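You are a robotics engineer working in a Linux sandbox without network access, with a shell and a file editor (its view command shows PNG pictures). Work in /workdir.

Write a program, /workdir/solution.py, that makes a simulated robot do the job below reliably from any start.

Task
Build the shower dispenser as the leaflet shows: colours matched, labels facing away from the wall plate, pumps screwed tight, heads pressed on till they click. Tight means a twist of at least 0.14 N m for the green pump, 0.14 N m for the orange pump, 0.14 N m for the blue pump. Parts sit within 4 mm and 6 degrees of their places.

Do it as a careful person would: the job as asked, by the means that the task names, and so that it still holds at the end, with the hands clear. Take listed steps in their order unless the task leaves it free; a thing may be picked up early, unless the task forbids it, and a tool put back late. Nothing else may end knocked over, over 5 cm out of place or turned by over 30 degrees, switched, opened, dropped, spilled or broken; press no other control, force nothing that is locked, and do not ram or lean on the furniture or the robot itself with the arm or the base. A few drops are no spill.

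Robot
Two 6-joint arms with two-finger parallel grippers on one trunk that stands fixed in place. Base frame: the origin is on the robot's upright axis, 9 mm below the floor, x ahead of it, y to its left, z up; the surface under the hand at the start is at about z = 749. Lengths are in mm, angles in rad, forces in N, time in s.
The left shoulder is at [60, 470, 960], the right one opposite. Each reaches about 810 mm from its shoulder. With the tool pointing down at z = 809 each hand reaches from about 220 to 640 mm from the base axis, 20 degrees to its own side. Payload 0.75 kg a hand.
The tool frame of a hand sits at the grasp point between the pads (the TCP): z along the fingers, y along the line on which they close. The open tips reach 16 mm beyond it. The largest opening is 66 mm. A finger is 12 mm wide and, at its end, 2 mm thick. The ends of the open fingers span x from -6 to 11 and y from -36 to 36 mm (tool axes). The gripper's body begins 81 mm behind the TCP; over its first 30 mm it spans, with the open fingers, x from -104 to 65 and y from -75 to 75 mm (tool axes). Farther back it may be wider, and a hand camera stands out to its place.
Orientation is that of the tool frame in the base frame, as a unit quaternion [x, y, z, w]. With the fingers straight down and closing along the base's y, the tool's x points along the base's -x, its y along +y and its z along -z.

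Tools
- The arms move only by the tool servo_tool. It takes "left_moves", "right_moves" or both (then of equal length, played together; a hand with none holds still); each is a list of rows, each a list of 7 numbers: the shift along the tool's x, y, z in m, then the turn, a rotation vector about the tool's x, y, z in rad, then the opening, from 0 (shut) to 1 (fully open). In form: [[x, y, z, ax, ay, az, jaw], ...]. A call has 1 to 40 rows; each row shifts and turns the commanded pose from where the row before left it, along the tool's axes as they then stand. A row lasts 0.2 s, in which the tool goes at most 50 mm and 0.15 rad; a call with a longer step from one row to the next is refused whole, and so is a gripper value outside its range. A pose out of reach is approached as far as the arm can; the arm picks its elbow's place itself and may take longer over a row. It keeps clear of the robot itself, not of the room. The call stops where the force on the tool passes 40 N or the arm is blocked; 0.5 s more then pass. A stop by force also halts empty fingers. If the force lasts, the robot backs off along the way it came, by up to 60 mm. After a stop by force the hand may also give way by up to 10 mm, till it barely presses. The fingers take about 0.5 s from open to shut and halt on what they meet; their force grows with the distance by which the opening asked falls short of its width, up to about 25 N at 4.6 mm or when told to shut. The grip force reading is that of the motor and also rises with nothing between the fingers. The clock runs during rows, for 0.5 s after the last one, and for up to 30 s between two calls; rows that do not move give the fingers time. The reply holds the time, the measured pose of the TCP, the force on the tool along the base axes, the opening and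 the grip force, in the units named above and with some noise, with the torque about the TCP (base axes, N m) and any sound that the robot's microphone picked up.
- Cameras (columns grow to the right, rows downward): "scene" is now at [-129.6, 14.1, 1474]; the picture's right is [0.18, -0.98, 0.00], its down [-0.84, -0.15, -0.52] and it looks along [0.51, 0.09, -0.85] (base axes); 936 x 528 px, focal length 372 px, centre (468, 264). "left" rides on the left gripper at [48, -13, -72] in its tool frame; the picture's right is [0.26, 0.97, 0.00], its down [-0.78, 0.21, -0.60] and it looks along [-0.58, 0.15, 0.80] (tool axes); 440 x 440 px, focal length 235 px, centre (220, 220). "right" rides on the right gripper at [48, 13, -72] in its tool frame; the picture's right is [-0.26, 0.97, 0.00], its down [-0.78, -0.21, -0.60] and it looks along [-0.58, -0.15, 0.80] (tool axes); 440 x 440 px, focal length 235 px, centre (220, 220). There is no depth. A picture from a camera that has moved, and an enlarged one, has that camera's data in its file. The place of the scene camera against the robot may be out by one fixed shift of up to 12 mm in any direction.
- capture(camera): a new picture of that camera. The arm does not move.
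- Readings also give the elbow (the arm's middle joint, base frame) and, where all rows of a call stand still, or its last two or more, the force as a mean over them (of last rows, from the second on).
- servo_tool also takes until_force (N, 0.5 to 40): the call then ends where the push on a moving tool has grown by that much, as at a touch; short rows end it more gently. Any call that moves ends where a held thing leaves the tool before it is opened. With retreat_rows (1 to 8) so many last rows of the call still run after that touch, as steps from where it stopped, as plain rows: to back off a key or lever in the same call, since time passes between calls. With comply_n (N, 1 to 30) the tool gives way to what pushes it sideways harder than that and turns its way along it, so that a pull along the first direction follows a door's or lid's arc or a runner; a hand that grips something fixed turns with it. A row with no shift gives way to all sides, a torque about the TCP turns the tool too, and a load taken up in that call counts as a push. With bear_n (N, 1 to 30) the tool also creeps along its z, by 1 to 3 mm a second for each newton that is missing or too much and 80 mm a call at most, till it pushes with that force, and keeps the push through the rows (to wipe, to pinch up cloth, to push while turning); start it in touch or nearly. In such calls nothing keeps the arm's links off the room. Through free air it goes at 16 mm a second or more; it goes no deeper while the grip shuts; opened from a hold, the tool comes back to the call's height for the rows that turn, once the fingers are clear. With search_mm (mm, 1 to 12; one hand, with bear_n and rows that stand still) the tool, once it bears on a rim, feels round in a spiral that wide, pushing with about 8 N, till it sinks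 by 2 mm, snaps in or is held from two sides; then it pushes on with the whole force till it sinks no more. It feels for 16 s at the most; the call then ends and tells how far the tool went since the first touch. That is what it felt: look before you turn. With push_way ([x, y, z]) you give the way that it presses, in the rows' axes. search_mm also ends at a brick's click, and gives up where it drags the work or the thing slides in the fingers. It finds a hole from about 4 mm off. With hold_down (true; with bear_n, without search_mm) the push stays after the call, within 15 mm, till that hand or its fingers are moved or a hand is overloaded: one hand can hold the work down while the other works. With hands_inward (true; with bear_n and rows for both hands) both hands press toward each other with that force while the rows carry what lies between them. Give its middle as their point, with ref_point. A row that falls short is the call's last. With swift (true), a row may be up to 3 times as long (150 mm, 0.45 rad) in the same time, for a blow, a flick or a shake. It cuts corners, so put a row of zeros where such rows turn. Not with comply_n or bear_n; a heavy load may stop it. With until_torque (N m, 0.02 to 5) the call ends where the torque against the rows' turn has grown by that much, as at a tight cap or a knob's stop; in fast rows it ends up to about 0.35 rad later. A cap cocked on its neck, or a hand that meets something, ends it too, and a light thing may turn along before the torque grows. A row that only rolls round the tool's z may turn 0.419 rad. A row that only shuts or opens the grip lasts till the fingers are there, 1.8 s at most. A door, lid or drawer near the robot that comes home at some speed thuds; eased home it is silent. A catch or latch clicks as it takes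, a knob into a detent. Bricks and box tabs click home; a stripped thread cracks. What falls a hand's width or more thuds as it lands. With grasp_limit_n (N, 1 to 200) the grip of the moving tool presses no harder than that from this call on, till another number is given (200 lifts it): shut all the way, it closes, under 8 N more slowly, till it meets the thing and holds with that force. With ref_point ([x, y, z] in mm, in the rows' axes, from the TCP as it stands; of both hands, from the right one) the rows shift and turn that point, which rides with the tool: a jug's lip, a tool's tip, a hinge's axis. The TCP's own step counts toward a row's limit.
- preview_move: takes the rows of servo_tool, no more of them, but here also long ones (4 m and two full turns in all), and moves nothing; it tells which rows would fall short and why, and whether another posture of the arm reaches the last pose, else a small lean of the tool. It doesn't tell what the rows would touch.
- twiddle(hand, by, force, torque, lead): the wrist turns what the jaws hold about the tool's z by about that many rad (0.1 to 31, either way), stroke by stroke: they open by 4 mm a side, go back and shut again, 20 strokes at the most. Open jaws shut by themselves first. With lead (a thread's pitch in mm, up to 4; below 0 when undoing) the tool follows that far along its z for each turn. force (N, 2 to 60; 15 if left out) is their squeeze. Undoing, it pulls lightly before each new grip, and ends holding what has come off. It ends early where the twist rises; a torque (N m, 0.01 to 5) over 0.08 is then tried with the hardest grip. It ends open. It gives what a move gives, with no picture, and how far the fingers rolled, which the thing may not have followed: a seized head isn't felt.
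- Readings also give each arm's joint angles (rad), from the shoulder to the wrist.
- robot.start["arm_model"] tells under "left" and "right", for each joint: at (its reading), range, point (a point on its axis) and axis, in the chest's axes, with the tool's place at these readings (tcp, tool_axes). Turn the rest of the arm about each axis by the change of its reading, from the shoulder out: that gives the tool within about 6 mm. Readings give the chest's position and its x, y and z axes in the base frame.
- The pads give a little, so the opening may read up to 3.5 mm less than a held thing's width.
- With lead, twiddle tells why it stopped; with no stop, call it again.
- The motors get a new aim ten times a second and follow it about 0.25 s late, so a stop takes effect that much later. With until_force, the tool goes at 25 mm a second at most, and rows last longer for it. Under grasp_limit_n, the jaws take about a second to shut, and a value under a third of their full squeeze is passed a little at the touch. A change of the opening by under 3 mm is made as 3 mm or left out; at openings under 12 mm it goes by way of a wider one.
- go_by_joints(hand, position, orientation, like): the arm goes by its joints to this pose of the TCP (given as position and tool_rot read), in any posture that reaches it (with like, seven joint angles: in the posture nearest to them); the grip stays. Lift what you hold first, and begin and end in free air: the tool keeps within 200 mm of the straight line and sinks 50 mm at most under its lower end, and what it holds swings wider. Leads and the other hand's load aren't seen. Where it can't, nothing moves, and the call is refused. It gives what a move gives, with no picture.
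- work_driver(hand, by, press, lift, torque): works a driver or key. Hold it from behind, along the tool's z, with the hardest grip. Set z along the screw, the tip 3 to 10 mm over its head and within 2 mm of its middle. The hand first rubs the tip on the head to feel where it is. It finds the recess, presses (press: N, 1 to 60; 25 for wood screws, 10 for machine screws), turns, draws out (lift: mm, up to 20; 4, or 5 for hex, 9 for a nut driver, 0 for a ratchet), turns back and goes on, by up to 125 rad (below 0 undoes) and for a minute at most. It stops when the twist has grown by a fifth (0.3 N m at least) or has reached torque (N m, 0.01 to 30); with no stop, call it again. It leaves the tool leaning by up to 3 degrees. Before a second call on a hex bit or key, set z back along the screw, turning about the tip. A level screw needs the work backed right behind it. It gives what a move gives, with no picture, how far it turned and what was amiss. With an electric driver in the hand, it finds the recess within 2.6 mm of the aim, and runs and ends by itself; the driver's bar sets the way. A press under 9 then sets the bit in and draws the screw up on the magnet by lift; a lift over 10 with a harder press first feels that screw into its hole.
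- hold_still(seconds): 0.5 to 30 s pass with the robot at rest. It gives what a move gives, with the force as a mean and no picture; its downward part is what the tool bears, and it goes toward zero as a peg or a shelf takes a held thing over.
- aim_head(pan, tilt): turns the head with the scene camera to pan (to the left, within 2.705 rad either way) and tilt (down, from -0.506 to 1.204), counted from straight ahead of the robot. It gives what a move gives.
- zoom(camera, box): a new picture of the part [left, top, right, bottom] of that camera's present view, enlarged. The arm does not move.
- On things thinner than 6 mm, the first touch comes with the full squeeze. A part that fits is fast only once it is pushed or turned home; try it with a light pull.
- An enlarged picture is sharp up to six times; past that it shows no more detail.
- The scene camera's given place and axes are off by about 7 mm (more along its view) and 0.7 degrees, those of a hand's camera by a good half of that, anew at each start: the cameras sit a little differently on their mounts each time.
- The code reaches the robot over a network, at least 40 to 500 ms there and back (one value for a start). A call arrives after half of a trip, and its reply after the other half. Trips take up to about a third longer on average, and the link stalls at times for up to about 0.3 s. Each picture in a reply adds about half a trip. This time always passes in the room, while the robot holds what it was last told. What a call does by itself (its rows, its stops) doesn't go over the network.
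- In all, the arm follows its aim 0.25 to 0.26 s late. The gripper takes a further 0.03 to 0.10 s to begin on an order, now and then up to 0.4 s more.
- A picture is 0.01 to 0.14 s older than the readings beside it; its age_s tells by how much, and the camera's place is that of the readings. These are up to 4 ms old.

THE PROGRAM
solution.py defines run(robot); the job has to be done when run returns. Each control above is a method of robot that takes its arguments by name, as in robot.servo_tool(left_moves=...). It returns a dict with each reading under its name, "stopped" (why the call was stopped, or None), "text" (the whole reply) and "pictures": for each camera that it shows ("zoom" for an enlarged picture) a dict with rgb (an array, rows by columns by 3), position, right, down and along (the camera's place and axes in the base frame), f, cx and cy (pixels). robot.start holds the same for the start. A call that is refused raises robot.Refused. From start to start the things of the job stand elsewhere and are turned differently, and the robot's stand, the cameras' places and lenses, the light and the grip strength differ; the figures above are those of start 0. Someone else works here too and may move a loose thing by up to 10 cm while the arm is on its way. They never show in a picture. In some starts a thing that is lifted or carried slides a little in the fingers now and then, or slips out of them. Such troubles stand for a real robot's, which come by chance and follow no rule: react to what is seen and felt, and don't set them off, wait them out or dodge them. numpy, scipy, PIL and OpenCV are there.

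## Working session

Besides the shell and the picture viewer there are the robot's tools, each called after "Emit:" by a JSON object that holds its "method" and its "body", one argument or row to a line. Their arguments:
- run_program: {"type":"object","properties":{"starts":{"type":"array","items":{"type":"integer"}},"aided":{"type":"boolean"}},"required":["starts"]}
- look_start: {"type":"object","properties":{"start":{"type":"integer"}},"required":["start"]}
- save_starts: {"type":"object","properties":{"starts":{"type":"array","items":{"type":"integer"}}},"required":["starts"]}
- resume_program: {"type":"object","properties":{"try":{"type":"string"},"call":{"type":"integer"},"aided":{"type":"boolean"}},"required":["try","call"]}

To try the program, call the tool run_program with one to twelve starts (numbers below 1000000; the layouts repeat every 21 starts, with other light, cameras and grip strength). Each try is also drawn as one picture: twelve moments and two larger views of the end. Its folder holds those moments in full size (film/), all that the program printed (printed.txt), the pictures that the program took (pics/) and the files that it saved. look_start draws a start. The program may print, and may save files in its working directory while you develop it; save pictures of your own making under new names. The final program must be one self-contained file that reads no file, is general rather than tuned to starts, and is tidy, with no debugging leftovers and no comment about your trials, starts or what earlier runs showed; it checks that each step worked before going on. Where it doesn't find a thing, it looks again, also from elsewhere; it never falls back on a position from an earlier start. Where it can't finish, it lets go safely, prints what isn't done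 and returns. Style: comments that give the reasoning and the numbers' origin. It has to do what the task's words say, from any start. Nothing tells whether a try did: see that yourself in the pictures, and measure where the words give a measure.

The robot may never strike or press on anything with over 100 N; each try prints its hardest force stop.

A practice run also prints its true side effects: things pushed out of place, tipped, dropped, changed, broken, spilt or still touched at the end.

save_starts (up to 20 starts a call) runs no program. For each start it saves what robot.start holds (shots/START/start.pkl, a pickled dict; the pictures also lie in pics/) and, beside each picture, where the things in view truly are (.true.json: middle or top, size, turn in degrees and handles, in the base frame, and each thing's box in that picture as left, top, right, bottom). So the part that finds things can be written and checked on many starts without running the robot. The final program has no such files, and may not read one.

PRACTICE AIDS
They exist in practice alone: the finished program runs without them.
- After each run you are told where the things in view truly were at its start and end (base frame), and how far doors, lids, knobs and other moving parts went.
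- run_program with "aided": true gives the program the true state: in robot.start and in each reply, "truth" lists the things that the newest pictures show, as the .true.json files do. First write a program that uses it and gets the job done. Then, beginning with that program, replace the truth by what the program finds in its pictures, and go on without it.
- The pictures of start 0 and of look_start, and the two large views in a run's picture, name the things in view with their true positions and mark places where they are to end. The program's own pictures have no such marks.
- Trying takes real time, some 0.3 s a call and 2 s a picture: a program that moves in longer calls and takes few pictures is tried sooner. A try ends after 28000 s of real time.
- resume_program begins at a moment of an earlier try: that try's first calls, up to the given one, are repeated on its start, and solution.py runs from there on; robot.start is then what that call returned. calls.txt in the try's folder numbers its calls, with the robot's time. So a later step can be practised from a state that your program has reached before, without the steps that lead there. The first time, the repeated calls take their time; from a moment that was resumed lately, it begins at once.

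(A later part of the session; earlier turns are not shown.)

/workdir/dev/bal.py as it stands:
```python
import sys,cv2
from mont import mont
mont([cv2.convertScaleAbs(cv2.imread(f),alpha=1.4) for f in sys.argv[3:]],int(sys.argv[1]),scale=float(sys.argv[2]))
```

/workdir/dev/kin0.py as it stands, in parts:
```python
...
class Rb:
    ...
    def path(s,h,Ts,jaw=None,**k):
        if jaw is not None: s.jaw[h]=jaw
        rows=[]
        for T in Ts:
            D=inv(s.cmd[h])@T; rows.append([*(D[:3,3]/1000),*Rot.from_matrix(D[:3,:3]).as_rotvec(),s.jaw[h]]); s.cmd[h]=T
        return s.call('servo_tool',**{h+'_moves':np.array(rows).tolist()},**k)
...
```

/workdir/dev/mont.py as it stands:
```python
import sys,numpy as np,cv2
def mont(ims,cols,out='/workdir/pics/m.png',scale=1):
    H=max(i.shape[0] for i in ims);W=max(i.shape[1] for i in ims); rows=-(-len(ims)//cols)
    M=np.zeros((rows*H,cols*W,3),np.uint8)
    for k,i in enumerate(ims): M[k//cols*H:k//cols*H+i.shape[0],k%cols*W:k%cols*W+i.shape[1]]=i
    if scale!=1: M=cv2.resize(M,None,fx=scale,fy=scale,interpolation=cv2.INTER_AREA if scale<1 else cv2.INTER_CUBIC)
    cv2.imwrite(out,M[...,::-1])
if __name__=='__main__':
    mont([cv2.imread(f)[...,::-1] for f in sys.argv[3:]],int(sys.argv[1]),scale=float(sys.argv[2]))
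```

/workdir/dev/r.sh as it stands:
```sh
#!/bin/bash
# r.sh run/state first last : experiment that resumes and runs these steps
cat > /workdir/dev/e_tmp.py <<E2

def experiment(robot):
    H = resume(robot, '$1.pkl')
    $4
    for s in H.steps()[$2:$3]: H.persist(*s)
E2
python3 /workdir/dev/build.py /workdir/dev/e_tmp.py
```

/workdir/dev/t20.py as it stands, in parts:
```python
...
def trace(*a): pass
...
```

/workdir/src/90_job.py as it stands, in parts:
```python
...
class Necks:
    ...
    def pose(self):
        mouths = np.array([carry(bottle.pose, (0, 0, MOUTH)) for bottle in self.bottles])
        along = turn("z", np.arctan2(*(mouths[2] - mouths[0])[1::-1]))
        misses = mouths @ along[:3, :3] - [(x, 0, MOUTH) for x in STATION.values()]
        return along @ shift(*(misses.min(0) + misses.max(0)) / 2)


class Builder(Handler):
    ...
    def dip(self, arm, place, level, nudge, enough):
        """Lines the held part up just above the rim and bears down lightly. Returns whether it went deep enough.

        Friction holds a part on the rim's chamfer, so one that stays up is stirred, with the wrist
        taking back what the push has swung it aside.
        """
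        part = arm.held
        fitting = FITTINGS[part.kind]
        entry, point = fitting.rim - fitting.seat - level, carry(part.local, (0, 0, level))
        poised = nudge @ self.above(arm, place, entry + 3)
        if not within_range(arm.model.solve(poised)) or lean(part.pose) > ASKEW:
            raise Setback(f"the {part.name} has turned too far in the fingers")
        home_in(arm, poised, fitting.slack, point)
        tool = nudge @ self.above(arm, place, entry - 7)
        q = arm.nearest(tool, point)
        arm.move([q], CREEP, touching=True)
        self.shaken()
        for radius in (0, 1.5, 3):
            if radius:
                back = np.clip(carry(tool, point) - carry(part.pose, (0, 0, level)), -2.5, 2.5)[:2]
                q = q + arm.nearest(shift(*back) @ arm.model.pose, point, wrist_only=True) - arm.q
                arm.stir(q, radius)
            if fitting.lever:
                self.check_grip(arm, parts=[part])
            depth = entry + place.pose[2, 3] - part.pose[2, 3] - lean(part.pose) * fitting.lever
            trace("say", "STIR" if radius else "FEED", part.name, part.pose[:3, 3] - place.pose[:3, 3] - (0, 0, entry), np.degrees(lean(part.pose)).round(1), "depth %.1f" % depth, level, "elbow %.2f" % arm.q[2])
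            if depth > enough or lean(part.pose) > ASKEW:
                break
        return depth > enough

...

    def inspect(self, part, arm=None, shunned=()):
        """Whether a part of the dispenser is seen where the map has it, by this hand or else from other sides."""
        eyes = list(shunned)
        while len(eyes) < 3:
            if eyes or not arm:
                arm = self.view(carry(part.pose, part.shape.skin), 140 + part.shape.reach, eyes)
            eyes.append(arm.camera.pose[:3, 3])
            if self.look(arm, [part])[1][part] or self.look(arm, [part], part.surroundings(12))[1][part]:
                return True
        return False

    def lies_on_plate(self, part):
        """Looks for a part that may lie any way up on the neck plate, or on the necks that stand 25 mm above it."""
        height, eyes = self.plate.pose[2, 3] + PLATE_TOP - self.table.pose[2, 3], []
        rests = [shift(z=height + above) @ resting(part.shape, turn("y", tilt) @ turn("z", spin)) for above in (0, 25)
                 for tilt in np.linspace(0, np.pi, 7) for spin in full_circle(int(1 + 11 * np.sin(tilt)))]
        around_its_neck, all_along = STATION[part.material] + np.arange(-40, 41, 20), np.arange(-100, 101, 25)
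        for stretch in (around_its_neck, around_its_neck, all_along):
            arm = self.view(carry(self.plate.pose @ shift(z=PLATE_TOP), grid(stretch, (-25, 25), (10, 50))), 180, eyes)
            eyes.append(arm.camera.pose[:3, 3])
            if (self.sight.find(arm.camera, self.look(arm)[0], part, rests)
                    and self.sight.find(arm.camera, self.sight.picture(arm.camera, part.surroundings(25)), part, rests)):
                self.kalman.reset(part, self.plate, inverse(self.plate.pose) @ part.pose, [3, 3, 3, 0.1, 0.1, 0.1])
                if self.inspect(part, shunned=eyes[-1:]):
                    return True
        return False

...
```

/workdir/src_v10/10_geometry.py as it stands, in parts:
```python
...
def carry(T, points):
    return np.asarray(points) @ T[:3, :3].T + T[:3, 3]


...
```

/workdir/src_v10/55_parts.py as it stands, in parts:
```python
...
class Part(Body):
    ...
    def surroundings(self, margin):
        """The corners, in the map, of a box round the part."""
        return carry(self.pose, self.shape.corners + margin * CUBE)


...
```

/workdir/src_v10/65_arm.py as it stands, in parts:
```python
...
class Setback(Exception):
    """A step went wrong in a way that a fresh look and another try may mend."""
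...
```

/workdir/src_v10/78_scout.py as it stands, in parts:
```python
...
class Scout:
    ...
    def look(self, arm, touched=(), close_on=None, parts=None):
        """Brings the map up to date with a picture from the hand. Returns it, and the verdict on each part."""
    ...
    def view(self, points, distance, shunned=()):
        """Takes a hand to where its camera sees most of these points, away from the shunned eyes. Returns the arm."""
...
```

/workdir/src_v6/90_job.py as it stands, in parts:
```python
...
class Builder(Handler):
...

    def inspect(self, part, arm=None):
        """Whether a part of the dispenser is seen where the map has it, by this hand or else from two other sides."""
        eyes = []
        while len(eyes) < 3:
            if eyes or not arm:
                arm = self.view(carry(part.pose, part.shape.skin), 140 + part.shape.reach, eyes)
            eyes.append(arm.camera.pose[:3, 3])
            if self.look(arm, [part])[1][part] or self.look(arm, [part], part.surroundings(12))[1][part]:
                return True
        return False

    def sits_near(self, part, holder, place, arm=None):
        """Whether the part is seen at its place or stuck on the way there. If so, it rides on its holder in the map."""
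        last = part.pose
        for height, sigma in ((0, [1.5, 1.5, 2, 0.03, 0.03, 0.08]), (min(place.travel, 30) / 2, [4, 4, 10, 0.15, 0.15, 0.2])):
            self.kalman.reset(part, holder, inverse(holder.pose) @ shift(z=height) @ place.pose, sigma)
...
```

Emit:
{"method": "run_program", "body": {
  "starts": [148,149,150,151,152,153,154,155,156,157]
}}

```text
start 148: the program ran to its end; ended at 1690 s after 844 calls; force stops 0; side effects: none; picture: runs/081_start148/film.png
truly, at the start (base frame, mm): dispenser bracket middle [586.0, -101.0, 769.0], turned 116.0 degrees; shampoo bottle middle [566.0, 360.0, 806.0], turned -20.0 degrees; green collar middle [632.0, 240.0, 738.0], turned -168.0 degrees; conditioner bottle middle [548.0, 80.0, 806.0], turned 163.0 degrees; orange collar middle [399.0, 301.0, 738.0], turned -175.0 degrees; body wash bottle middle [451.0, 124.0, 806.0], turned -92.0 degrees; blue collar middle [309.0, 330.0, 738.0], turned 23.0 degrees; neck plate middle [304.0, 81.0, 742.0], turned -86.0 degrees; green pump middle [375.0, -308.0, 745.0], turned 152.0 degrees; green pump head middle [465.0, -212.0, 743.0], turned -39.0 degrees; orange pump middle [365.0, -185.0, 746.0], turned -89.0 degrees; orange pump head middle [455.0, -275.0, 743.0], turned 73.0 degrees; blue pump middle [330.0, -366.0, 745.0], turned 133.0 degrees; blue pump head middle [406.0, -26.0, 743.0], turned 151.0 degrees
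truly, at the end (base frame, mm): dispenser bracket middle [347.0, 116.0, 769.0], turned 90.0 degrees; shampoo bottle middle [349.0, 40.0, 810.0], turned 88.0 degrees; green collar middle [349.0, 40.0, 861.0], turned 153.0 degrees; conditioner bottle middle [349.0, 116.0, 810.0], turned 89.0 degrees; orange collar middle [349.0, 115.0, 861.0], turned 137.0 degrees; body wash bottle middle [349.0, 190.0, 810.0], turned 90.0 degrees; blue collar middle [349.0, 190.0, 861.0], turned -124.0 degrees; neck plate middle [349.0, 116.0, 849.0], turned 90.0 degrees; green pump middle [349.0, 40.0, 831.0], turned -30.0 degrees; green pump head middle [361.0, 40.0, 906.0], turned 89.0 degrees; orange pump middle [349.0, 116.0, 831.0], turned -103.0 degrees; orange pump head middle [361.0, 116.0, 906.0], turned 90.0 degrees; blue pump middle [349.0, 190.0, 831.0], turned -118.0 degrees; blue pump head middle [361.0, 190.0, 907.0], turned 91.0 degrees
Trying to stand the bracket within reach: the plate has left the fingers
The dispenser is built.

start 149: the program ran to its end; ended at 1645 s after 896 calls; force stops 0; side effects: none; picture: runs/081_start149/film.png
truly, at the start (base frame, mm): dispenser bracket middle [583.0, 32.0, 782.0], turned -101.0 degrees; shampoo bottle middle [419.0, 307.0, 820.0], turned -10.0 degrees; green collar middle [247.0, 452.0, 752.0], turned 160.0 degrees; conditioner bottle middle [541.0, 396.0, 820.0], turned 35.0 degrees; orange collar middle [322.0, 119.0, 752.0], turned 164.0 degrees; body wash bottle middle [585.0, 225.0, 820.0], turned 30.0 degrees; blue collar middle [481.0, 104.0, 752.0], turned -23.0 degrees; neck plate middle [449.0, -84.0, 755.0], turned -108.0 degrees; green pump middle [395.0, -123.0,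 767.0], turned 79.0 degrees; green pump head middle [424.0, 230.0, 756.0], turned 155.0 degrees; orange pump middle [398.0, -247.0, 759.0], turned 16.0 degrees; orange pump head middle [604.0, -178.0, 756.0], turned -12.0 degrees; blue pump middle [592.0, -312.0, 759.0], turned 97.0 degrees; blue pump head middle [402.0, -356.0, 756.0], turned 12.0 degrees
truly, at the end (base frame, mm): dispenser bracket middle [313.0, 113.0, 782.0], turned 90.0 degrees; shampoo bottle middle [316.0, 38.0, 824.0], turned 90.0 degrees; green collar middle [315.0, 38.0, 875.0], turned -111.0 degrees; conditioner bottle middle [314.0, 114.0, 824.0], turned 90.0 degrees; orange collar middle [315.0, 113.0, 875.0], turned -54.0 degrees; body wash bottle middle [315.0, 188.0, 824.0], turned 89.0 degrees; blue collar middle [315.0, 188.0, 875.0], turned 96.0 degrees; neck plate middle [315.0, 114.0, 862.0], turned 90.0 degrees; green pump middle [316.0, 38.0, 844.0], turned -73.0 degrees; green pump head middle [327.0, 38.0, 920.0], turned 91.0 degrees; orange pump middle [314.0, 114.0, 844.0], turned -121.0 degrees; orange pump head middle [326.0, 114.0, 920.0], turned 91.0 degrees; blue pump middle [315.0, 188.0, 844.0], turned 13.0 degrees; blue pump head middle [326.0, 188.0, 920.0], turned 92.0 degrees
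The dispenser is built.

start 150: the program ran to its end; ended at 1654 s after 828 calls; force stops 0; side effects: none; picture: runs/081_start150/film.png
truly, at the start (base frame, mm): dispenser bracket middle [416.0, 90.0, 776.0], turned -82.0 degrees; shampoo bottle middle [302.0, 292.0, 814.0], turned -64.0 degrees; green collar middle [220.0, 137.0, 746.0], turned 170.0 degrees; conditioner bottle middle [327.0, 478.0, 814.0], turned 151.0 degrees; orange collar middle [211.0, 297.0, 746.0], turned -116.0 degrees; body wash bottle middle [562.0, 160.0, 814.0], turned 51.0 degrees; blue collar middle [489.0, 379.0, 746.0], turned 140.0 degrees; neck plate middle [298.0, -2.0, 749.0], turned -104.0 degrees; green pump middle [462.0, -454.0, 753.0], turned 178.0 degrees; green pump head middle [375.0, -193.0, 750.0], turned -145.0 degrees; orange pump middle [242.0, -93.0, 753.0], turned 77.0 degrees; orange pump head middle [627.0, -61.0, 750.0], turned 90.0 degrees; blue pump middle [290.0, -104.0, 762.0], turned -151.0 degrees; blue pump head middle [399.0, -306.0, 750.0], turned -169.0 degrees
truly, at the end (base frame, mm): dispenser bracket middle [365.0, 123.0, 776.0], turned 59.0 degrees; shampoo bottle middle [328.0, 58.0, 818.0], turned 59.0 degrees; green collar middle [328.0, 58.0, 869.0], turned -159.0 degrees; conditioner bottle middle [366.0, 122.0, 818.0], turned 58.0 degrees; orange collar middle [367.0, 122.0, 869.0], turned -2.0 degrees; body wash bottle middle [405.0, 187.0, 818.0], turned 59.0 degrees; blue collar middle [405.0, 186.0, 869.0], turned 68.0 degrees; neck plate middle [367.0, 123.0, 856.0], turned 59.0 degrees; green pump middle [328.0, 58.0, 838.0], turned -49.0 degrees; green pump head middle [338.0, 52.0, 914.0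], turned 59.0 degrees; orange pump middle [366.0, 122.0, 838.0], turned -114.0 degrees; orange pump head middle [376.0, 117.0, 914.0], turned 61.0 degrees; blue pump middle [405.0, 187.0, 838.0], turned 78.0 degrees; blue pump head middle [415.0, 181.0, 914.0], turned 60.0 degrees
Trying to put the orange collar on: the fingers missed the orange collar
Trying to put the orange collar on: the fingers missed the orange collar
The dispenser is built.

start 151: the program ran to its end; ended at 1345 s after 761 calls; force stops 0; side effects: none; picture: runs/081_start151/film.png
truly, at the start (base frame, mm): dispenser bracket middle [475.0, -60.0, 780.0], turned 1.0 degrees; shampoo bottle middle [317.0, 155.0, 818.0], turned -155.0 degrees; green collar middle [505.0, -179.0, 750.0], turned -7.0 degrees; conditioner bottle middle [406.0, 153.0, 818.0], turned 103.0 degrees; orange collar middle [566.0, 38.0, 750.0], turned -86.0 degrees; body wash bottle middle [372.0, 57.0, 818.0], turned -108.0 degrees; blue collar middle [493.0, 267.0, 750.0], turned 118.0 degrees; neck plate middle [367.0, -225.0, 753.0], turned -129.0 degrees; green pump middle [411.0, -592.0, 757.0], turned -169.0 degrees; green pump head middle [323.0, -520.0, 754.0], turned 158.0 degrees; orange pump middle [511.0, -194.0, 759.0], turned -27.0 degrees; orange pump head middle [565.0, -404.0, 754.0], turned 65.0 degrees; blue pump middle [320.0, -536.0, 766.0], turned -69.0 degrees; blue pump head middle [501.0, -245.0, 754.0], turned 112.0 degrees; dispenser leaflet middle [736.0, -159.0, 878.0], turned -88.0 degrees
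truly, at the end (base frame, mm): dispenser bracket middle [313.0, -138.0, 780.0], turned -90.0 degrees; shampoo bottle middle [311.0, -64.0, 822.0], turned -90.0 degrees; green collar middle [311.0, -64.0, 873.0], turned -11.0 degrees; conditioner bottle middle [312.0, -138.0, 822.0], turned -90.0 degrees; orange collar middle [311.0, -138.0, 873.0], turned -98.0 degrees; body wash bottle middle [312.0, -214.0, 822.0], turned -91.0 degrees; blue collar middle [311.0, -214.0, 873.0], turned -23.0 degrees; neck plate middle [311.0, -138.0, 860.0], turned -90.0 degrees; green pump middle [311.0, -64.0, 842.0], turned 162.0 degrees; green pump head middle [299.0, -64.0, 918.0], turned -90.0 degrees; orange pump middle [312.0, -138.0, 842.0], turned -14.0 degrees; orange pump head middle [301.0, -138.0, 918.0], turned -89.0 degrees; blue pump middle [312.0, -214.0, 842.0], turned -101.0 degrees; blue pump head middle [300.0, -214.0, 918.0], turned -89.0 degrees
The dispenser is built.

start 152: the program ran to its end; ended at 1525 s after 803 calls; force stops 0; side effects: none; picture: runs/081_start152/film.png
truly, at the start (base frame, mm): dispenser bracket middle [400.0, 127.0, 767.0], turned 148.0 degrees; shampoo bottle middle [582.0, 125.0, 805.0], turned 141.0 degrees; green collar middle [598.0, 265.0, 737.0], turned -168.0 degrees; conditioner bottle middle [569.0, 468.0, 805.0], turned -14.0 degrees; orange collar middle [309.0, 450.0, 737.0], turned -38.0 degrees; body wash bottle middle [387.0, 565.0, 805.0], turned -153.0 degrees; blue collar middle [388.0, 306.0, 737.0], turned 55.0 degrees; neck plate middle [420.0, -124.0, 740.0], turned 10.0 degrees; green pump middle [538.0, -438.0, 744.0], turned 157.0 degrees; green pump head middle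 [417.0, -381.0, 741.0], turned 25.0 degrees; orange pump middle [383.0, -166.0, 750.0], turned -112.0 degrees; orange pump head middle [360.0, -16.0, 741.0], turned 97.0 degrees; blue pump middle [483.0, -402.0, 744.0], turned 126.0 degrees; blue pump head middle [554.0, -336.0, 741.0], turned 120.0 degrees
truly, at the end (base frame, mm): dispenser bracket middle [397.0, 165.0, 767.0], turned 29.0 degrees; shampoo bottle middle [332.0, 129.0, 809.0], turned 29.0 degrees; green collar middle [332.0, 128.0, 860.0], turned -148.0 degrees; conditioner bottle middle [398.0, 164.0, 809.0], turned 28.0 degrees; orange collar middle [398.0, 164.0, 860.0], turned -96.0 degrees; body wash bottle middle [464.0, 199.0, 809.0], turned 27.0 degrees; blue collar middle [464.0, 199.0, 860.0], turned -84.0 degrees; neck plate middle [399.0, 164.0, 847.0], turned 28.0 degrees; green pump middle [332.0, 129.0, 829.0], turned -55.0 degrees; green pump head middle [337.0, 119.0, 905.0], turned 27.0 degrees; orange pump middle [398.0, 164.0, 829.0], turned -84.0 degrees; orange pump head middle [403.0, 154.0, 905.0], turned 29.0 degrees; blue pump middle [464.0, 199.0, 829.0], turned 96.0 degrees; blue pump head middle [470.0, 189.0, 905.0], turned 29.0 degrees
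Trying to stand the bracket within reach: the left arm was stopped: stopped in row 23 (left hand): the held thing left the tool; the commanded pose is now the measured one
The dispenser is built.

start 153: the program ran to its end; ended at 1371 s after 826 calls; force stops 0; side effects: none; picture: runs/081_start153/film.png
truly, at the start (base frame, mm): dispenser bracket middle [432.0, -138.0, 784.0], turned 84.0 degrees; shampoo bottle middle [619.0, 394.0, 822.0], turned 81.0 degrees; green collar middle [396.0, 253.0, 754.0], turned -141.0 degrees; conditioner bottle middle [300.0, 318.0, 822.0], turned -113.0 degrees; orange collar middle [571.0, 150.0, 754.0], turned 139.0 degrees; body wash bottle middle [539.0, 53.0, 822.0], turned 176.0 degrees; blue collar middle [527.0, -74.0, 754.0], turned 174.0 degrees; neck plate middle [292.0, 74.0, 757.0], turned 85.0 degrees; green pump middle [344.0, -174.0, 761.0], turned 137.0 degrees; green pump head middle [385.0, -324.0, 758.0], turned 13.0 degrees; orange pump middle [459.0, -463.0, 761.0], turned -47.0 degrees; orange pump head middle [407.0, -461.0, 758.0], turned 91.0 degrees; blue pump middle [633.0, -337.0, 762.0], turned 157.0 degrees; blue pump head middle [383.0, 68.0, 758.0], turned 95.0 degrees
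truly, at the end (base frame, mm): dispenser bracket middle [312.0, -122.0, 784.0], turned 90.0 degrees; shampoo bottle middle [315.0, -197.0, 826.0], turned 90.0 degrees; green collar middle [655.0, -453.0, 754.0], turned 149.0 degrees; conditioner bottle middle [314.0, -123.0, 826.0], turned 90.0 degrees; orange collar middle [314.0, -123.0, 877.0], turned 91.0 degrees; body wash bottle middle [313.0, -47.0, 826.0], turned 90.0 degrees; blue collar middle [313.0, -47.0, 877.0], turned -119.0 degrees; neck plate middle [314.0, -123.0, 864.0], turned -90.0 degrees; green pump middle [315.0, -197.0, 847.0], turned -9.0 degrees; green pump head middle [326.0, -196.0, 922.0], turned 92.0 degrees; orange pump middle [314.0, -123.0, 847.0], turned 116.0 degrees; orange pump head middle [325.0, -123.0, 922.0], turned 90.0 degrees; blue pump middle [313.0, -47.0, 847.0], turned 141.0 degrees; blue pump head middle [325.0, -47.0, 922.0], turned 90.0 degrees
Trying to put the green collar on: the left arm was stopped: stopped in row 18 (left hand): the held thing left the tool; the commanded pose is now the measured one
Trying to put the green collar on: the green collar does not sit right
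Trying to put the green collar on: the green collar is not where it was
Trying to put the blue collar on: the blue collar has moved
The dispenser is built.

start 154: the program ran to its end; ended at 1858 s after 959 calls; force stops 0; side effects: none; picture: runs/081_start154/film.png
truly, at the start (base frame, mm): dispenser bracket middle [500.0, 5.0, 778.0], turned -89.0 degrees; shampoo bottle middle [557.0, 211.0, 815.0], turned -53.0 degrees; green collar middle [473.0, 179.0, 747.0], turned -14.0 degrees; conditioner bottle middle [532.0, 323.0, 815.0], turned 104.0 degrees; body wash bottle middle [633.0, -37.0, 815.0], turned -90.0 degrees; blue collar middle [403.0, 296.0, 747.0], turned 107.0 degrees; neck plate middle [357.0, 99.0, 751.0], turned 91.0 degrees; green pump middle [627.0, -320.0, 755.0], turned -133.0 degrees; green pump head middle [415.0, -290.0, 752.0], turned 45.0 degrees; orange pump middle [354.0, -333.0, 755.0], turned 1.0 degrees; orange pump head middle [310.0, -98.0, 752.0], turned 162.0 degrees; blue pump middle [315.0, -19.0, 754.0], turned -147.0 degrees; blue pump head middle [631.0, -148.0, 752.0], turned 14.0 degrees
truly, at the end (base frame, mm): dispenser bracket middle [426.0, 425.0, 778.0], turned 15.0 degrees; shampoo bottle middle [355.0, 403.0, 819.0], turned 14.0 degrees; green collar middle [355.0, 403.0, 870.0], turned -122.0 degrees; conditioner bottle middle [427.0, 423.0, 819.0], turned 16.0 degrees; orange collar middle [427.0, 423.0, 870.0], turned 179.0 degrees; body wash bottle middle [499.0, 443.0, 819.0], turned 15.0 degrees; blue collar middle [498.0, 444.0, 870.0], turned 133.0 degrees; neck plate middle [427.0, 424.0, 858.0], turned -164.0 degrees; green pump middle [355.0, 403.0, 840.0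], turned 89.0 degrees; green pump head middle [358.0, 392.0, 915.0], turned 16.0 degrees; orange pump middle [427.0, 423.0, 840.0], turned -91.0 degrees; orange pump head middle [430.0, 412.0, 915.0], turned 16.0 degrees; blue pump middle [499.0, 443.0, 840.0], turned 48.0 degrees; blue pump head middle [502.0, 432.0, 915.0], turned 18.0 degrees
Trying to get at the parts: the right arm was stopped: stopped in row 5 (right hand): the held thing left the tool; the commanded pose is now the measured one
The dispenser is built.

start 155: the program ran to its end; ended at 1487 s after 910 calls; force stops 0; side effects: none; picture: runs/081_start155/film.png
truly, at the start (base frame, mm): dispenser bracket middle [631.0, -201.0, 780.0], turned 104.0 degrees; shampoo bottle middle [671.0, 116.0, 818.0], turned -6.0 degrees; green collar middle [490.0, 19.0, 750.0], turned -20.0 degrees; conditioner bottle middle [419.0, 107.0, 818.0], turned -8.0 degrees; orange collar middle [496.0, 217.0, 750.0], turned -57.0 degrees; body wash bottle middle [636.0, -29.0, 818.0], turned -165.0 degrees; blue collar middle [724.0, 267.0, 750.0], turned -7.0 degrees; neck plate middle [412.0, -130.0, 753.0], turned 113.0 degrees; green pump middle [274.0, -566.0, 757.0], turned -147.0 degrees; green pump head middle [611.0, -396.0, 754.0], turned -99.0 degrees; orange pump middle [404.0, -374.0, 758.0], turned -58.0 degrees; orange pump head middle [468.0, -662.0, 754.0], turned -32.0 degrees; blue pump middle [463.0, -496.0, 758.0], turned -175.0 degrees
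truly, at the end (base frame, mm): dispenser bracket middle [458.0, -176.0, 780.0], turned 119.0 degrees; shampoo bottle middle [496.0, -240.0, 822.0], turned 118.0 degrees; green collar middle [496.0, -240.0, 873.0], turned -35.0 degrees; conditioner bottle middle [459.0, -174.0, 822.0], turned 118.0 degrees; orange collar middle [460.0, -174.0, 873.0], turned -60.0 degrees; body wash bottle middle [422.0, -109.0, 822.0], turned 118.0 degrees; blue collar middle [422.0, -109.0, 873.0], turned -38.0 degrees; neck plate middle [459.0, -174.0, 860.0], turned 119.0 degrees; green pump middle [496.0, -240.0, 843.0], turned -128.0 degrees; green pump head middle [506.0, -234.0, 918.0], turned 120.0 degrees; orange pump middle [459.0, -174.0, 843.0], turned 37.0 degrees; orange pump head middle [469.0, -169.0, 918.0], turned 119.0 degrees; blue pump middle [422.0, -109.0, 843.0], turned 131.0 degrees; blue pump head middle [432.0, -103.0, 918.0], turned 119.0 degrees
Trying to put the neck plate on: the plate is not where it was
Trying to put the neck plate on: the plate is not where it was
Trying to put the neck plate on: the plate has left the fingers
Trying to press the blue head on: no grasp takes the blue head to its place
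The dispenser is built.

start 156: the program ran to its end; ended at 1362 s after 833 calls; force stops 0; side effects: none; picture: runs/081_start156/film.png
truly, at the start (base frame, mm): dispenser bracket middle [505.0, -20.0, 774.0], turned 180.0 degrees; shampoo bottle middle [561.0, 394.0, 811.0], turned 97.0 degrees; green collar middle [388.0, 54.0, 743.0], turned -160.0 degrees; conditioner bottle middle [333.0, 324.0, 811.0], turned 124.0 degrees; orange collar middle [606.0, 145.0, 743.0], turned -30.0 degrees; body wash bottle middle [519.0, 181.0, 811.0], turned -1.0 degrees; blue collar middle [556.0, 247.0, 743.0], turned 4.0 degrees; neck plate middle [287.0, 123.0, 747.0], turned 95.0 degrees; green pump middle [454.0, -568.0, 751.0], turned 29.0 degrees; green pump head middle [441.0, -213.0, 748.0], turned -25.0 degrees; orange pump middle [280.0, -170.0, 751.0], turned -156.0 degrees; orange pump head middle [311.0, -512.0, 748.0], turned -38.0 degrees; blue pump middle [304.0, -394.0, 750.0], turned 177.0 degrees; blue pump head middle [424.0, -418.0, 748.0], turned -16.0 degrees
truly, at the end (base frame, mm): dispenser bracket middle [355.0, -160.0, 774.0], turned 60.0 degrees; shampoo bottle middle [319.0, -226.0, 815.0], turned 59.0 degrees; green collar middle [319.0, -226.0, 866.0], turned -54.0 degrees; conditioner bottle middle [357.0, -161.0, 815.0], turned 59.0 degrees; orange collar middle [356.0, -161.0, 866.0], turned -91.0 degrees; body wash bottle middle [395.0, -96.0, 815.0], turned 58.0 degrees; blue collar middle [394.0, -97.0, 866.0], turned -123.0 degrees; neck plate middle [356.0, -162.0, 854.0], turned -121.0 degrees; green pump middle [319.0, -226.0, 836.0], turned 161.0 degrees; green pump head middle [329.0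, -232.0, 912.0], turned 60.0 degrees; orange pump middle [357.0, -161.0, 836.0], turned 175.0 degrees; orange pump head middle [367.0, -167.0, 911.0], turned 60.0 degrees; blue pump middle [395.0, -96.0, 836.0], turned -153.0 degrees; blue pump head middle [405.0, -102.0, 912.0], turned 59.0 degrees
Trying to put the green bottle in: the green bottle is not where it was
Trying to put the blue collar on: the blue collar has turned too far in the fingers
The dispenser is built.

start 157: the program ran to its end; ended at 1478 s after 829 calls; force stops 0; side effects: none; picture: runs/081_start157/film.png
truly, at the start (base frame, mm): dispenser bracket middle [521.0, -9.0, 768.0], turned 95.0 degrees; shampoo bottle middle [400.0, 151.0, 805.0], turned -11.0 degrees; green collar middle [317.0, 305.0, 737.0], turned 167.0 degrees; conditioner bottle middle [349.0, 54.0, 805.0], turned 67.0 degrees; orange collar middle [574.0, 252.0, 737.0], turned -3.0 degrees; body wash bottle middle [428.0, -76.0, 805.0], turned 161.0 degrees; blue collar middle [445.0, 238.0, 737.0], turned 145.0 degrees; neck plate middle [328.0, -253.0, 741.0], turned -172.0 degrees; green pump middle [386.0, -411.0, 744.0], turned 162.0 degrees; green pump head middle [295.0, -367.0, 742.0], turned 145.0 degrees; orange pump middle [306.0, -542.0, 745.0], turned -81.0 degrees; orange pump head middle [422.0, -595.0, 742.0], turned -94.0 degrees; blue pump middle [590.0, -264.0, 744.0], turned 127.0 degrees
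truly, at the end (base frame, mm): dispenser bracket middle [298.0, -166.0, 768.0], turned -91.0 degrees; shampoo bottle middle [297.0, -91.0, 809.0], turned -91.0 degrees; green collar middle [296.0, -91.0, 860.0], turned -74.0 degrees; conditioner bottle middle [296.0, -167.0, 809.0], turned -91.0 degrees; orange collar middle [296.0, -166.0, 860.0], turned -122.0 degrees; body wash bottle middle [295.0, -241.0, 809.0], turned -93.0 degrees; blue collar middle [295.0, -241.0, 860.0], turned 115.0 degrees; neck plate middle [296.0, -167.0, 848.0], turned 89.0 degrees; green pump middle [297.0, -91.0, 830.0], turned -11.0 degrees; green pump head middle [286.0, -91.0, 906.0], turned -93.0 degrees; orange pump middle [296.0, -167.0, 830.0], turned -53.0 degrees; orange pump head middle [284.0, -167.0, 905.0], turned -90.0 degrees; blue pump middle [295.0, -241.0, 830.0], turned -180.0 degrees; blue pump head middle [283.0, -241.0, 905.0], turned -90.0 degrees
Trying to put the green pump in: the green bottle is not where it was
The dispenser is built.
```

```bash
cd /workdir && awk '/STAGE put the neck plate/{f=1} /STAGE put the green collar on/{print; f=0} f' runs/081_start153/trace.txt | grep -v " mv " | cut -c1-260
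```

```text
236   373 STAGE put the neck plate on cpu 55 mem ['286', '223']
236   373  plan green collar left w 37 at [394.3 247.7 762.2] tilt 40 q [ 0.8  0.8  1.6 -0.5  1.3  2.5] cost 0.9
238   378   look l gco:0.86
238   378  plan green collar left w 37 at [394.4 247.9 762.2] tilt 40 q [ 0.8  0.8  1.6 -0.5  1.3  2.5] cost 0.7
241   382   look l gco:0.87
244   386  gripped green collar 35.3 of 37 force 33.3
246   387   look l gco:1.09 in hand [ 1.2 -0.  -1.   0.2  0.4  0.1]
246   387  bring green collar GOAL [ 320.8 -196.2  866.7] 105
247   392    < servo_tool stopped in row 18 (left hand): the held thing left the tool; the commanded pose is now the measured one ['stopped in row 18 (left hand): the held thing left the tool; the commanded pose is now the measured one']
247   392 SETBACK the left arm was stopped: stopped in row 18 (left hand): the held thing left the tool; the commanded pose is now the measured one ['fit_collar', 'fit', 'bring', 'carry_on', 'travel', 'hurry', 'move']
247   392 STAGE setback cpu 56 mem ['286', '223']
257   401   look s gbo:0.84 obo:0.79 bbo:0.80 br:0.73 pl:0.87 gpu:0.83 opu:0.78 bpu:0.79 gco:0.01 gco:0.24 oco:0.84 bco:0.87 ghe:0.87 ohe:0.73 bhe:0.88 +gco:0.86
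257   401  plan green collar left w 37 at [446.9 179.4 761.9] tilt 40 q [ 0.4  0.7  1.7  1.   0.9 -2.1] cost 1.3
259   412   look l bbo:0.82 oco:0.81 bco:0.79 bhe:0.75 gco:0.81
259   412  plan green collar left w 37 at [446.4 179.1 761.9] tilt 40 q [ 0.4  0.7  1.7  1.   0.9 -2.1] cost 0.8
262   416   look l gco:0.77
265   420  gripped green collar 35.3 of 37 force 32.9
267   421   look l obo:0.62 bbo:0.79 br:0.49 gco:0.97 in hand [ 0.2 -0.  -0.9  0.2  0.   0.4]
267   421  bring green collar GOAL [ 321.1 -196.4  866.5] -75
270   431   look l pl:0.73 gpu:0.65 gco:1.04 gbo:0.78 gbo:0.77 in hand [ 0.2 -0.1 -1.1  0.1  0.2  0.4]
271   431   look s obo:0.73 bbo:0.73 br:0.77 pl:0.86 gbo:0.74 gco:0.64
274   435   look l pl:0.70 gpu:0.61 gco:0.84 ghe:0.84 ohe:0.82 gbo:0.78 gbo:0.77 in hand [-0.   0.  -0.5  0.3 -0.3  0.3]
275   435   look s obo:0.75 bbo:0.77 br:0.76 pl:0.84 gbo:0.73 gco:0.60
276   435   look l gbo:0.73 pl:0.66 gpu:0.56 gco:0.98 ghe:0.84 ohe:0.81 in hand [-0.   0.  -0.5  0.4 -0.4  0.3]
283   443   look l gco:0.87 in hand [ 0.1  0.  -0.9  0.2  1.1  0.5]
283   443   FEED green collar [ 3.2 -0.7  0.7] 1.9 depth -1.1 0 elbow 0.68
285   447   look l gco:0.95 in hand [ 0.  -0.  -1.   0.2  0.8  0.4]
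285   447   STIR green collar [-0.5  0.4  0.4] 1.5 depth -0.7 0 elbow 0.69
287   451   look l gco:0.94 in hand [ 0.  -0.  -1.   0.3  0.8  0.4]
287   451   STIR green collar [-6.2 -2.5  0.9] 1.0 depth -1.1 0 elbow 0.67
290   454   look l pl:0.66 gpu:0.65 gco:0.95 ghe:0.87 ohe:0.72 gbo:0.76 gbo:0.76 in hand [ 0.1 -0.  -1.   0.3  0.9  0.4]
291   454   look s obo:0.73 bbo:0.77 br:0.77 pl:0.86 gbo:0.75 gco:0.59
292   454   look l gbo:0.69 pl:0.71 gpu:0.57 gco:0.95 ghe:0.84 ohe:0.73 in hand [-0.2  0.  -0.4  0.4  0.6  0.3]
299   463   look l gco:0.92 in hand [-0.1  0.  -0.6  0.3  0.9  0.3]
299   463   FEED green collar [ 0.7  0.3 -1.3] 1.5 depth 1.0 0 elbow 0.72
301   467   look l gco:1.03 in hand [-0.1  0.  -0.7  0.4  0.7  0.3]
301   467   STIR green collar [-0.5  0.7 -4.5] 1.1 depth 4.3 0 elbow 0.73
302   468   DOWN [ 1.7 -4.9 26. ]
305   472   look l gbo:0.27 gbo:0.15 pl:0.56 gpu:0.72 gco:0.14!28 gco:0.17 LOST ['gbo', 'gco']
306   472   look l gbo:0.23!13 gbo:0.25 pl:0.55 gpu:0.63 opu:0.73 ohe:0.74 gco:0.02 gco:0.15 LOST ['gbo', 'gco']
310   487   look r gbo:0.35 gbo:0.11 obo:0.80 bbo:0.76 br:0.74 pl:0.81 gpu:0.74 bco:0.84 ghe:0.80 gco:0.37 gco:0.39
311   487   look r gbo:0.24 gbo:0.34 br:0.71 pl:0.73 gco:0.27 gco:0.21
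313   494   look r gbo:0.55 obo:0.62 bbo:0.52 br:0.45 pl:0.68 bhe:0.85 gco:0.26!13 gco:0.24 LOST ['gco']
314   494   look r gbo:0.34 gbo:0.34 obo:0.48 pl:0.71 gco:0.26 gco:0.21 LOST ['gco']
316   496   look r gbo:0.60 obo:0.63 bbo:0.54 br:0.47 pl:0.69 bhe:0.84 gco:0.40 gco:0.51!12
317   496   look r gbo:0.29 gbo:0.36 obo:0.51 pl:0.60 gco:0.46!13 gco:0.45
317   496   RESULT green collar [  5.6   1.5  19.2 -14.   25.9   0. ]
317   496 SETBACK the green collar does not sit right ['fit_collar', 'fit']
317   496 STAGE setback cpu 70 mem ['286', '269']
324   503   look s gbo:0.69 obo:0.76 bbo:0.85 br:0.73 pl:0.87 gpu:0.84 opu:0.78 bpu:0.79 gco:0.13 gco:0.32!18 oco:0.85 bco:0.87 ghe:0.87 ohe:0.73 bhe:0.88
324   503  plan green collar right w 37 at [ 327.4 -207.1  902.4] tilt 10 q [0.7 0.2 1.9 0.2 1.1 1.4] cost 0.5
326   511   look r pl:0.83 gpu:0.63 bco:0.84 ghe:0.87 ohe:0.69 gco:0.27 gco:0.26
327   511   look r gbo:0.24 pl:0.81 gpu:0.81 gco:0.15 gco:0.16 LOST ['gbo', 'gco']
327   511 SETBACK the green collar is not where it was ['fit_collar', 'fit', 'bring', 'pick', 'confirm']
327   511 STAGE setback cpu 74 mem ['286', '270']
334   516   look s gbo:0.67 obo:0.75 bbo:0.85 br:0.72 pl:0.87 gpu:0.84 opu:0.78 bpu:0.80 gco:0.14 gco:0.31!17 oco:0.84 bco:0.87 ghe:0.86 ohe:0.73 bhe:0.88
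336   524   look r gbo:0.35 gbo:0.20 obo:0.75 br:0.78 pl:0.70 gpu:0.75 opu:0.72 ghe:0.83 ohe:0.84 bhe:0.84 gco:0.35 gco:0.37
337   524   look r gbo:0.30 gbo:0.20 br:0.79 pl:0.71 gco:0.16 gco:0.14 LOST ['gco']
339   530   look r gbo:0.57 obo:0.46 br:0.60 pl:0.76 gco:0.48 gco:0.57
339   530   RESULT green collar [-0.4  0.5 -0.1 -0.6 -0.7 -0. ]
339   530 STAGE put the green collar on cpu 81 mem ['286', '270']
```

```bash
cd /workdir && awk '$1>=297 && $1<=305' runs/081_start153/trace.txt | cut -c1-170; R=runs/081_start153/bal; python3 dev/bal.py 4 0.75 $R/301.png $R/305.png $R/310.png $R/311.png $R/313.png $R/316.png $R/317.png $R/326.png $R/327.png $R/336.png $R/337.png $R/339.png
```

```text
297   462     mv l   [ 313. -187.  924.] miss [-2.2 -0.1 -2.2] [  2  -4  16   7 -12  -8] F [  4 -12  -4] op 35.3
298   463     mv l T [ 316. -187.  922.] miss [ 0.9 -0.7  5.7] [ -3  -1 -16   7  12  -3] F [ 11 -23   0] op 35.3
299   463   look l gco:0.92 in hand [-0.1  0.  -0.6  0.3  0.9  0.3]
299   463   FEED green collar [ 0.7  0.3 -1.3] 1.5 depth 1.0 0 elbow 0.72
300   467     mv l T [ 315. -186.  918.] miss [ 0.6 -0.5  2. ] [-1  1 -9 -1  5  4] F [ 10 -21  -1] op 35.3
301   467   look l gco:1.03 in hand [-0.1  0.  -0.7  0.4  0.7  0.3]
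301   467   STIR green collar [-0.5  0.7 -4.5] 1.1 depth 4.3 0 elbow 0.73
302   468     mv l T [ 317. -192.  923.] miss [ 1.6 -3.8 20.8] [  0 -16 -23   2   4   2] F [-4 11 11] op 35.3
302   468   DOWN [ 1.7 -4.9 26. ]
304   472     mv l   [ 310. -168.  997.] miss [ 0.3 -2.1 -0.3] [  1  12 -22  -1   9   1] F [ 11 -27   1] op 48.2
305   472   look l gbo:0.27 gbo:0.15 pl:0.56 gpu:0.72 gco:0.14!28 gco:0.17 LOST ['gbo', 'gco']
```

View /workdir/pics/m.png

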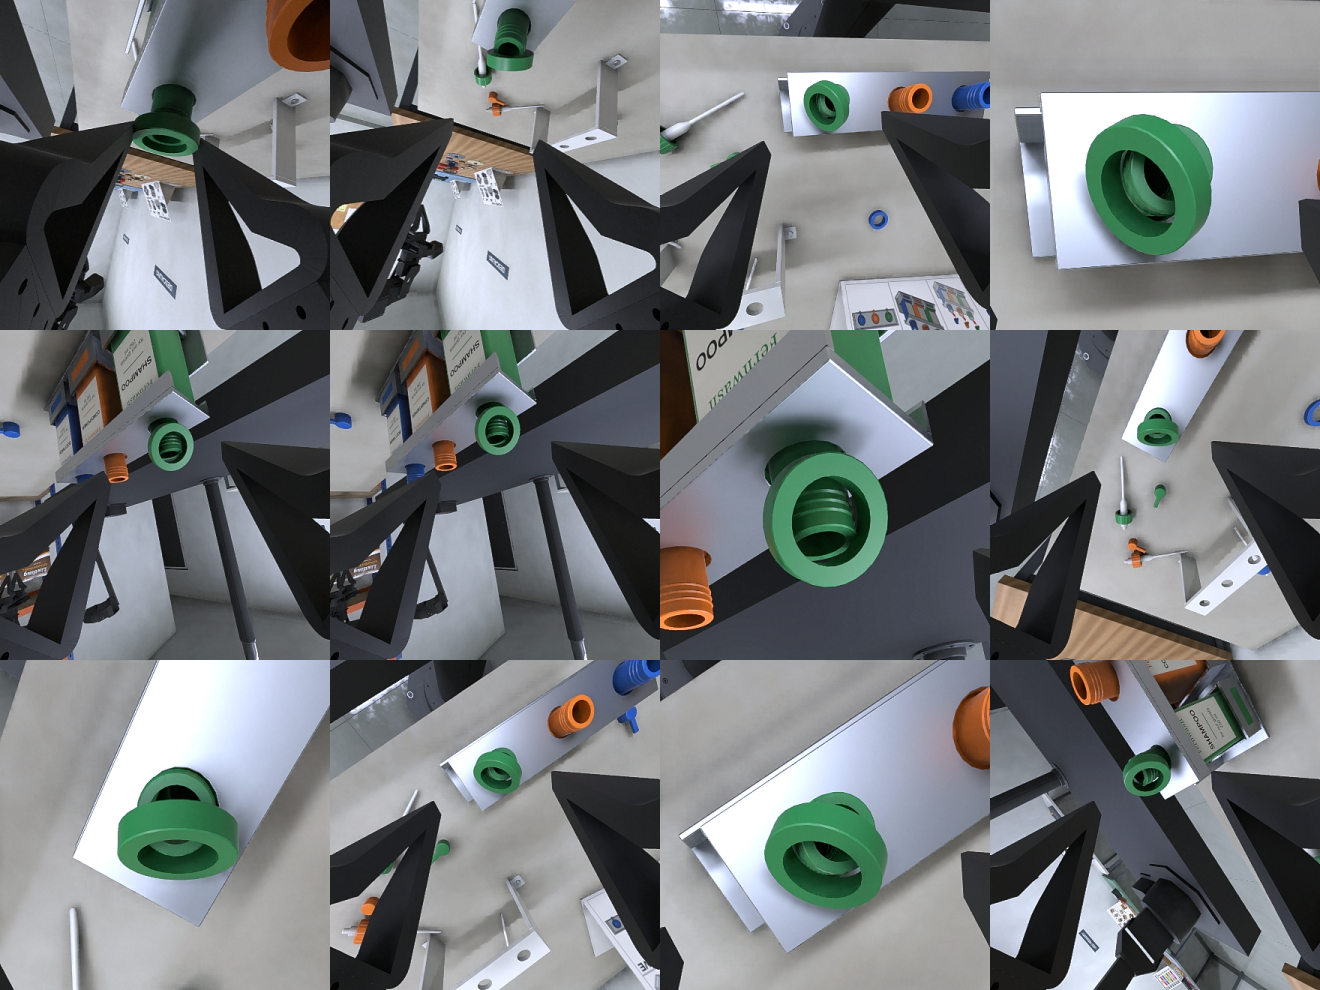

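```bash
cd /workdir && cat > dev/t22.py <<'E'
import glob,re,collections,numpy as np
np.set_printoptions(precision=2,suppress=True,linewidth=200)
D=collections.defaultdict(list);Q=collections.defaultdict(list)
for f in sorted(glob.glob('/workdir/runs/0[678]*/trace.txt')):
    if int(f.split('/')[-2][:3])<61: continue
    L=[l for l in open(f) if ' mv ' not in l]; down=None
    for i,l in enumerate(L):
        if ' DOWN ' in l: down=(i,np.array(re.findall(r'-?\d+\.\d*',l.split('DOWN')[1]),float))
        if ' RESULT ' in l:
            name=l.split('RESULT ')[1].split(' [')[0]; k=name.split()[-1]; nm=(name[0] if k!='plate' else '')+k[:2]
            q=[float(x) for x in re.findall(r' '+nm+r':(\d\.\d+)',L[i-1])]
            ok='SETBACK' not in L[i+1]
            n=i-down[0]-1 if down else -1
            if ok: Q[k].append((max(q or [0]),n,f.split('/')[-2],l.split()[0]))
            if down: D[k].append((down[1][2],ok,f.split('/')[-2]))
            down=None
        if 'is not at its place' in l and down: print('NOT',f.split('/')[-2],l.split('the')[1][:16],down[1]); down=None
for k in D:
    z=np.array([d[0] for d in D[k]]); print(k,len(z),np.percentile(z,[1,50,95,99]),[(d[0],d[1],d[2][-7:]) for d in sorted(D[k])[-5:]])
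for k in Q:
    z=np.array([d[0] for d in Q[k]]); print(k,np.percentile(z,[1,5,10,25,50]),collections.Counter(d[1] for d in Q[k]))
E
python3 dev/t22.py | sed 's/np.float64//g'; grep -n "FAIR_FIT *[,=]\|GOOD_FIT *[,=]" src/*.py | head -3; grep -n "def view" -A40 src/78_scout.py | cut -c1-170; grep -n "def confirm" -A45 src/78_scout.py | cut -c1-170
```

```text
NOT 061_start71  green bottle is [15.6 -7.5 23.3]
NOT 062_start82  plate is not at [-1.4 -2.9  7.4]
NOT 062_start82  plate is not at [-0.7  9.2 18.9]
NOT 065_start96  green head is n [0.6 0.4 3.3]
bottle 280 [-0.3  0.7  2.9  4.7] [((4.3), True, 'tart127'), ((4.7), True, 'start88'), ((4.7), True, 'tart157'), ((5.7), True, 'tart132'), ((7.3), True, 'tart135')]
plate 93 [0.39 1.9  4.62 5.58] [((4.8), True, 'tart110'), ((4.9), True, 'tart134'), ((5.1), True, 'tart153'), ((5.4), True, 'start98'), ((7.6), True, 'start76')]
collar 275 [ 2.7   5.7   9.16 16.33] [((13.0), True, 'tart129'), ((16.1), False, 'start81'), ((17.0), True, 'start81'), ((20.4), True, 'tart151'), ((26.0), False, 'tart153')]
pump 276 [-0.   4.8  7.9  8.3] [((8.1), True, 'start89'), ((8.3), True, 'tart103'), ((8.3), True, 'tart115'), ((9.4), True, 'tart110'), ((11.9), True, 'tart148')]
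head 273 [-1.16  0.3   0.9   1.13] [((1.0), True, 'tart133'), ((1.1), True, 'start84'), ((1.2), True, 'tart103'), ((1.3), True, 'start97'), ((1.5), True, 'start84')]
bottle [0.56 0.6  0.62 0.7  0.76] Counter({1: 280})
plate [0.56 0.72 0.73 0.76 0.8 ] Counter({1: 92})
collar [0.51 0.71 0.76 0.81 0.83] Counter({1: 271, 3: 1, 5: 1, -1: 1})
pump [0.56 0.63 0.67 0.72 0.8 ] Counter({1: 276})
head [0.52 0.7  0.74 0.79 0.83] Counter({1: 272})
src/60_sight.py:6:GOOD_FIT, FAIR_FIT = 0.55, 0.42  # the quality that a part needs when found anew, and right where it is expected
src/60_sight.py:198:            needed = FAIR_FIT if expected else max(GOOD_FIT, best[0].quality + 0.08 if best else 0)
85:    def view(self, points, distance, shunned=()):
86-        """Takes a hand to where its camera sees most of these points, away from the shunned eyes. Returns the arm."""
87-        middle, options = points.mean(0), []
88-        attitudes = np.array([turn("z", a) @ turn("y", np.pi - tilt) @ turn("z", roll)
89-                              for a, tilt, roll in grid(full_circle(12), (0.1, 0.45, 0.8), full_circle(8))])
90-        for arm, farther in itertools.product(self.arms, (0, 60, 130)):
91-            # The middle is to show above the fingertips, a quarter of the way down the picture.
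92-            tools, ahead = attitudes.copy(), carry(arm.camera.local, (distance + farther) * unit(np.array([0, -0.35, 1])))
93-            tools[:, :3, 3] = middle - tools[:, :3, :3] @ ahead
94-            q = arm.model.solve(tools)
95-            costs = strain(q) + 0.5 * np.linalg.norm((q - arm.q) * (2, 1, 1, 1, 1, 0.6), axis=1) + farther / 25
96-            options += [(costs[k], arm, tools[k]) for k in np.flatnonzero(within_range(q))]
97-        balls, items, best = hand_balls(FULL_OPENING), self.room.items(), (np.inf, None, None)
98-        for cost, arm, tool in sorted(options, key=by_cost):
99-            eye, centres = tool @ arm.camera.local, carry(tool, balls[:, :3])
100-            cost += sum(6 * np.exp(-np.linalg.norm(eye[:3, 3] - old) / (0.5 * distance)) for old in shunned)
101-            if (cost < best[0] and (centres[:, 2] - balls[:, 3]).min() > self.table.pose[2, 3] + 25
102-                    and clearance(items, centres, balls[:, 3]) > 25):
103-                seen = arm.camera.framed(carry(inverse(eye), points)) & self.sight.unhidden(eye[:3, 3], points)
104-                best = min(best, (cost + 10 * (1 - seen.mean()), arm, tool), key=by_cost)
105-        _, arm, tool = best
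106-        if arm is None:
107-            raise Setback("no hand can get a view")
108-        arm.jaw = FULL_OPENING
109-        self.travel(arm, arm.model.solve(tool))
110-        return arm
111-
112-    def search(self, part):
113-        """Looks for a part that is not in the map or is lost: with the scene camera, and then from close by,
114-        first where its colour shows unexplained, where it was last, and where that camera cannot see."""
115-        sight = self.sight
116-        camera, picture = sight.scene, self.survey()
117-        points = grid(np.r_[185:230:15, 230:740:30], np.arange(-660, 661, 30), [self.table.pose[2, 3] + 12])
118-        # The deck hides 60 mm of the table from the scene camera, and no hand gets behind the leaflet.
119-        points = points[(sight.inside_rim(points + (60, 0, 0)) > 0)
120-                        & (clearance(self.room.items(part), points[:, None], 0) > 0)
121-                        & (clearance(sight.fixtures(), points[:, None] + (0, 0, 90), 0) > 0)]
122-        apart = np.linalg.norm(points[:, None] - points, axis=2)
123-        odds, unseen, eyes = np.where(sight.unhidden(camera.pose[:3, 3], points, part), 0.1, 1), np.ones(len(points)), []
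124-        odds += part.known * np.exp(-np.linalg.norm((points - part.pose[:3, 3])[:, :2], axis=1) / 80)
125-        while (part in self.lost or not part.known) and len(eyes) < 16:
157:    def confirm(self, arm, part):
158-        """Looks for the part where the hand expects it, and failing that all over the picture."""
159-        picture, verdicts = self.look(arm, [part])
160-        if verdicts[part] or self.look(arm, [part], part.surroundings(12))[1][part]:
161-            return True
162-        if not self.sight.find(arm.camera, picture, part, part.rests):
163-            self.lost.add(part)
164-            raise Setback(f"the {part.name} is not where it was")
165-        return False
```

```bash
cd /workdir && grep -n "inspect(" src/*.py | cut -c1-170 && python3 - <<'E'
import sys; sys.path.insert(0,'dev'); from sub import sub
sub('src/90_job.py','''    def inspect(self, part, arm=None, shunned=()):
        """Whether a part of the dispenser is seen where the map has it, by this hand or else from other sides."""
        eyes = list(shunned)
        while len(eyes) < 3:
            if eyes or not arm:
                arm = self.view(carry(part.pose, part.shape.skin), 140 + part.shape.reach, eyes)
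            eyes.append(arm.camera.pose[:3, 3])
            if self.look(arm, [part])[1][part] or self.look(arm, [part], part.surroundings(12))[1][part]:
                return True
        return False
''','''    def inspect(self, part, arm=None):
        """Whether a part of the dispenser is seen where the map has it: at once by the hand that has put it there,
        or else from two sides out of three, since a single view can line it up with a place where it is not."""
        if arm and self.sees(arm, part):
            return True
        eyes, verdicts = [arm.camera.pose[:3, 3]] if arm else [], []
        while len(verdicts) == len(set(verdicts)):
            arm = self.view(carry(part.pose, part.shape.skin), 140 + part.shape.reach, eyes)
            eyes.append(arm.camera.pose[:3, 3])
            verdicts.append(self.sees(arm, part))
        return verdicts[-1]

    def sees(self, arm, part):
        return bool(self.look(arm, [part])[1][part] or self.look(arm, [part], part.surroundings(12))[1][part])
''')
sub('src/90_job.py','''                if self.inspect(part, shunned=eyes[-1:]):''','''                if self.inspect(part):''')
sub('src/90_job.py','''CREEP, touching=True)
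            trace("say", "DOWN", part.pose[:3, 3] - place.pose[:3, 3])
''','''CREEP, touching=True)
                trace("say", "DOWN", part.pose[:3, 3] - place.pose[:3, 3])
                if part.pose[2, 3] > place.pose[2, 3] + fitting.drop + 10:  # rubbing holds the soft arm back by less
                    raise Setback(f"the {part.name} does not go down")
''')
E
dev/r.sh 081_start153/state_317 7 8
```

```text
src/90_job.py:263:    def inspect(self, part, arm=None, shunned=()):
src/90_job.py:286:                if self.inspect(part, shunned=eyes[-1:]):
src/90_job.py:295:            return self.inspect(part, hand)
src/90_job.py:424:        if self.look(arm, [pump])[1][pump] is False and not self.inspect(pump):
src/90_job.py:463:        if not self.look(arm, close_on=head.surroundings(15))[1][head] and not self.inspect(head):
2868 lines
```

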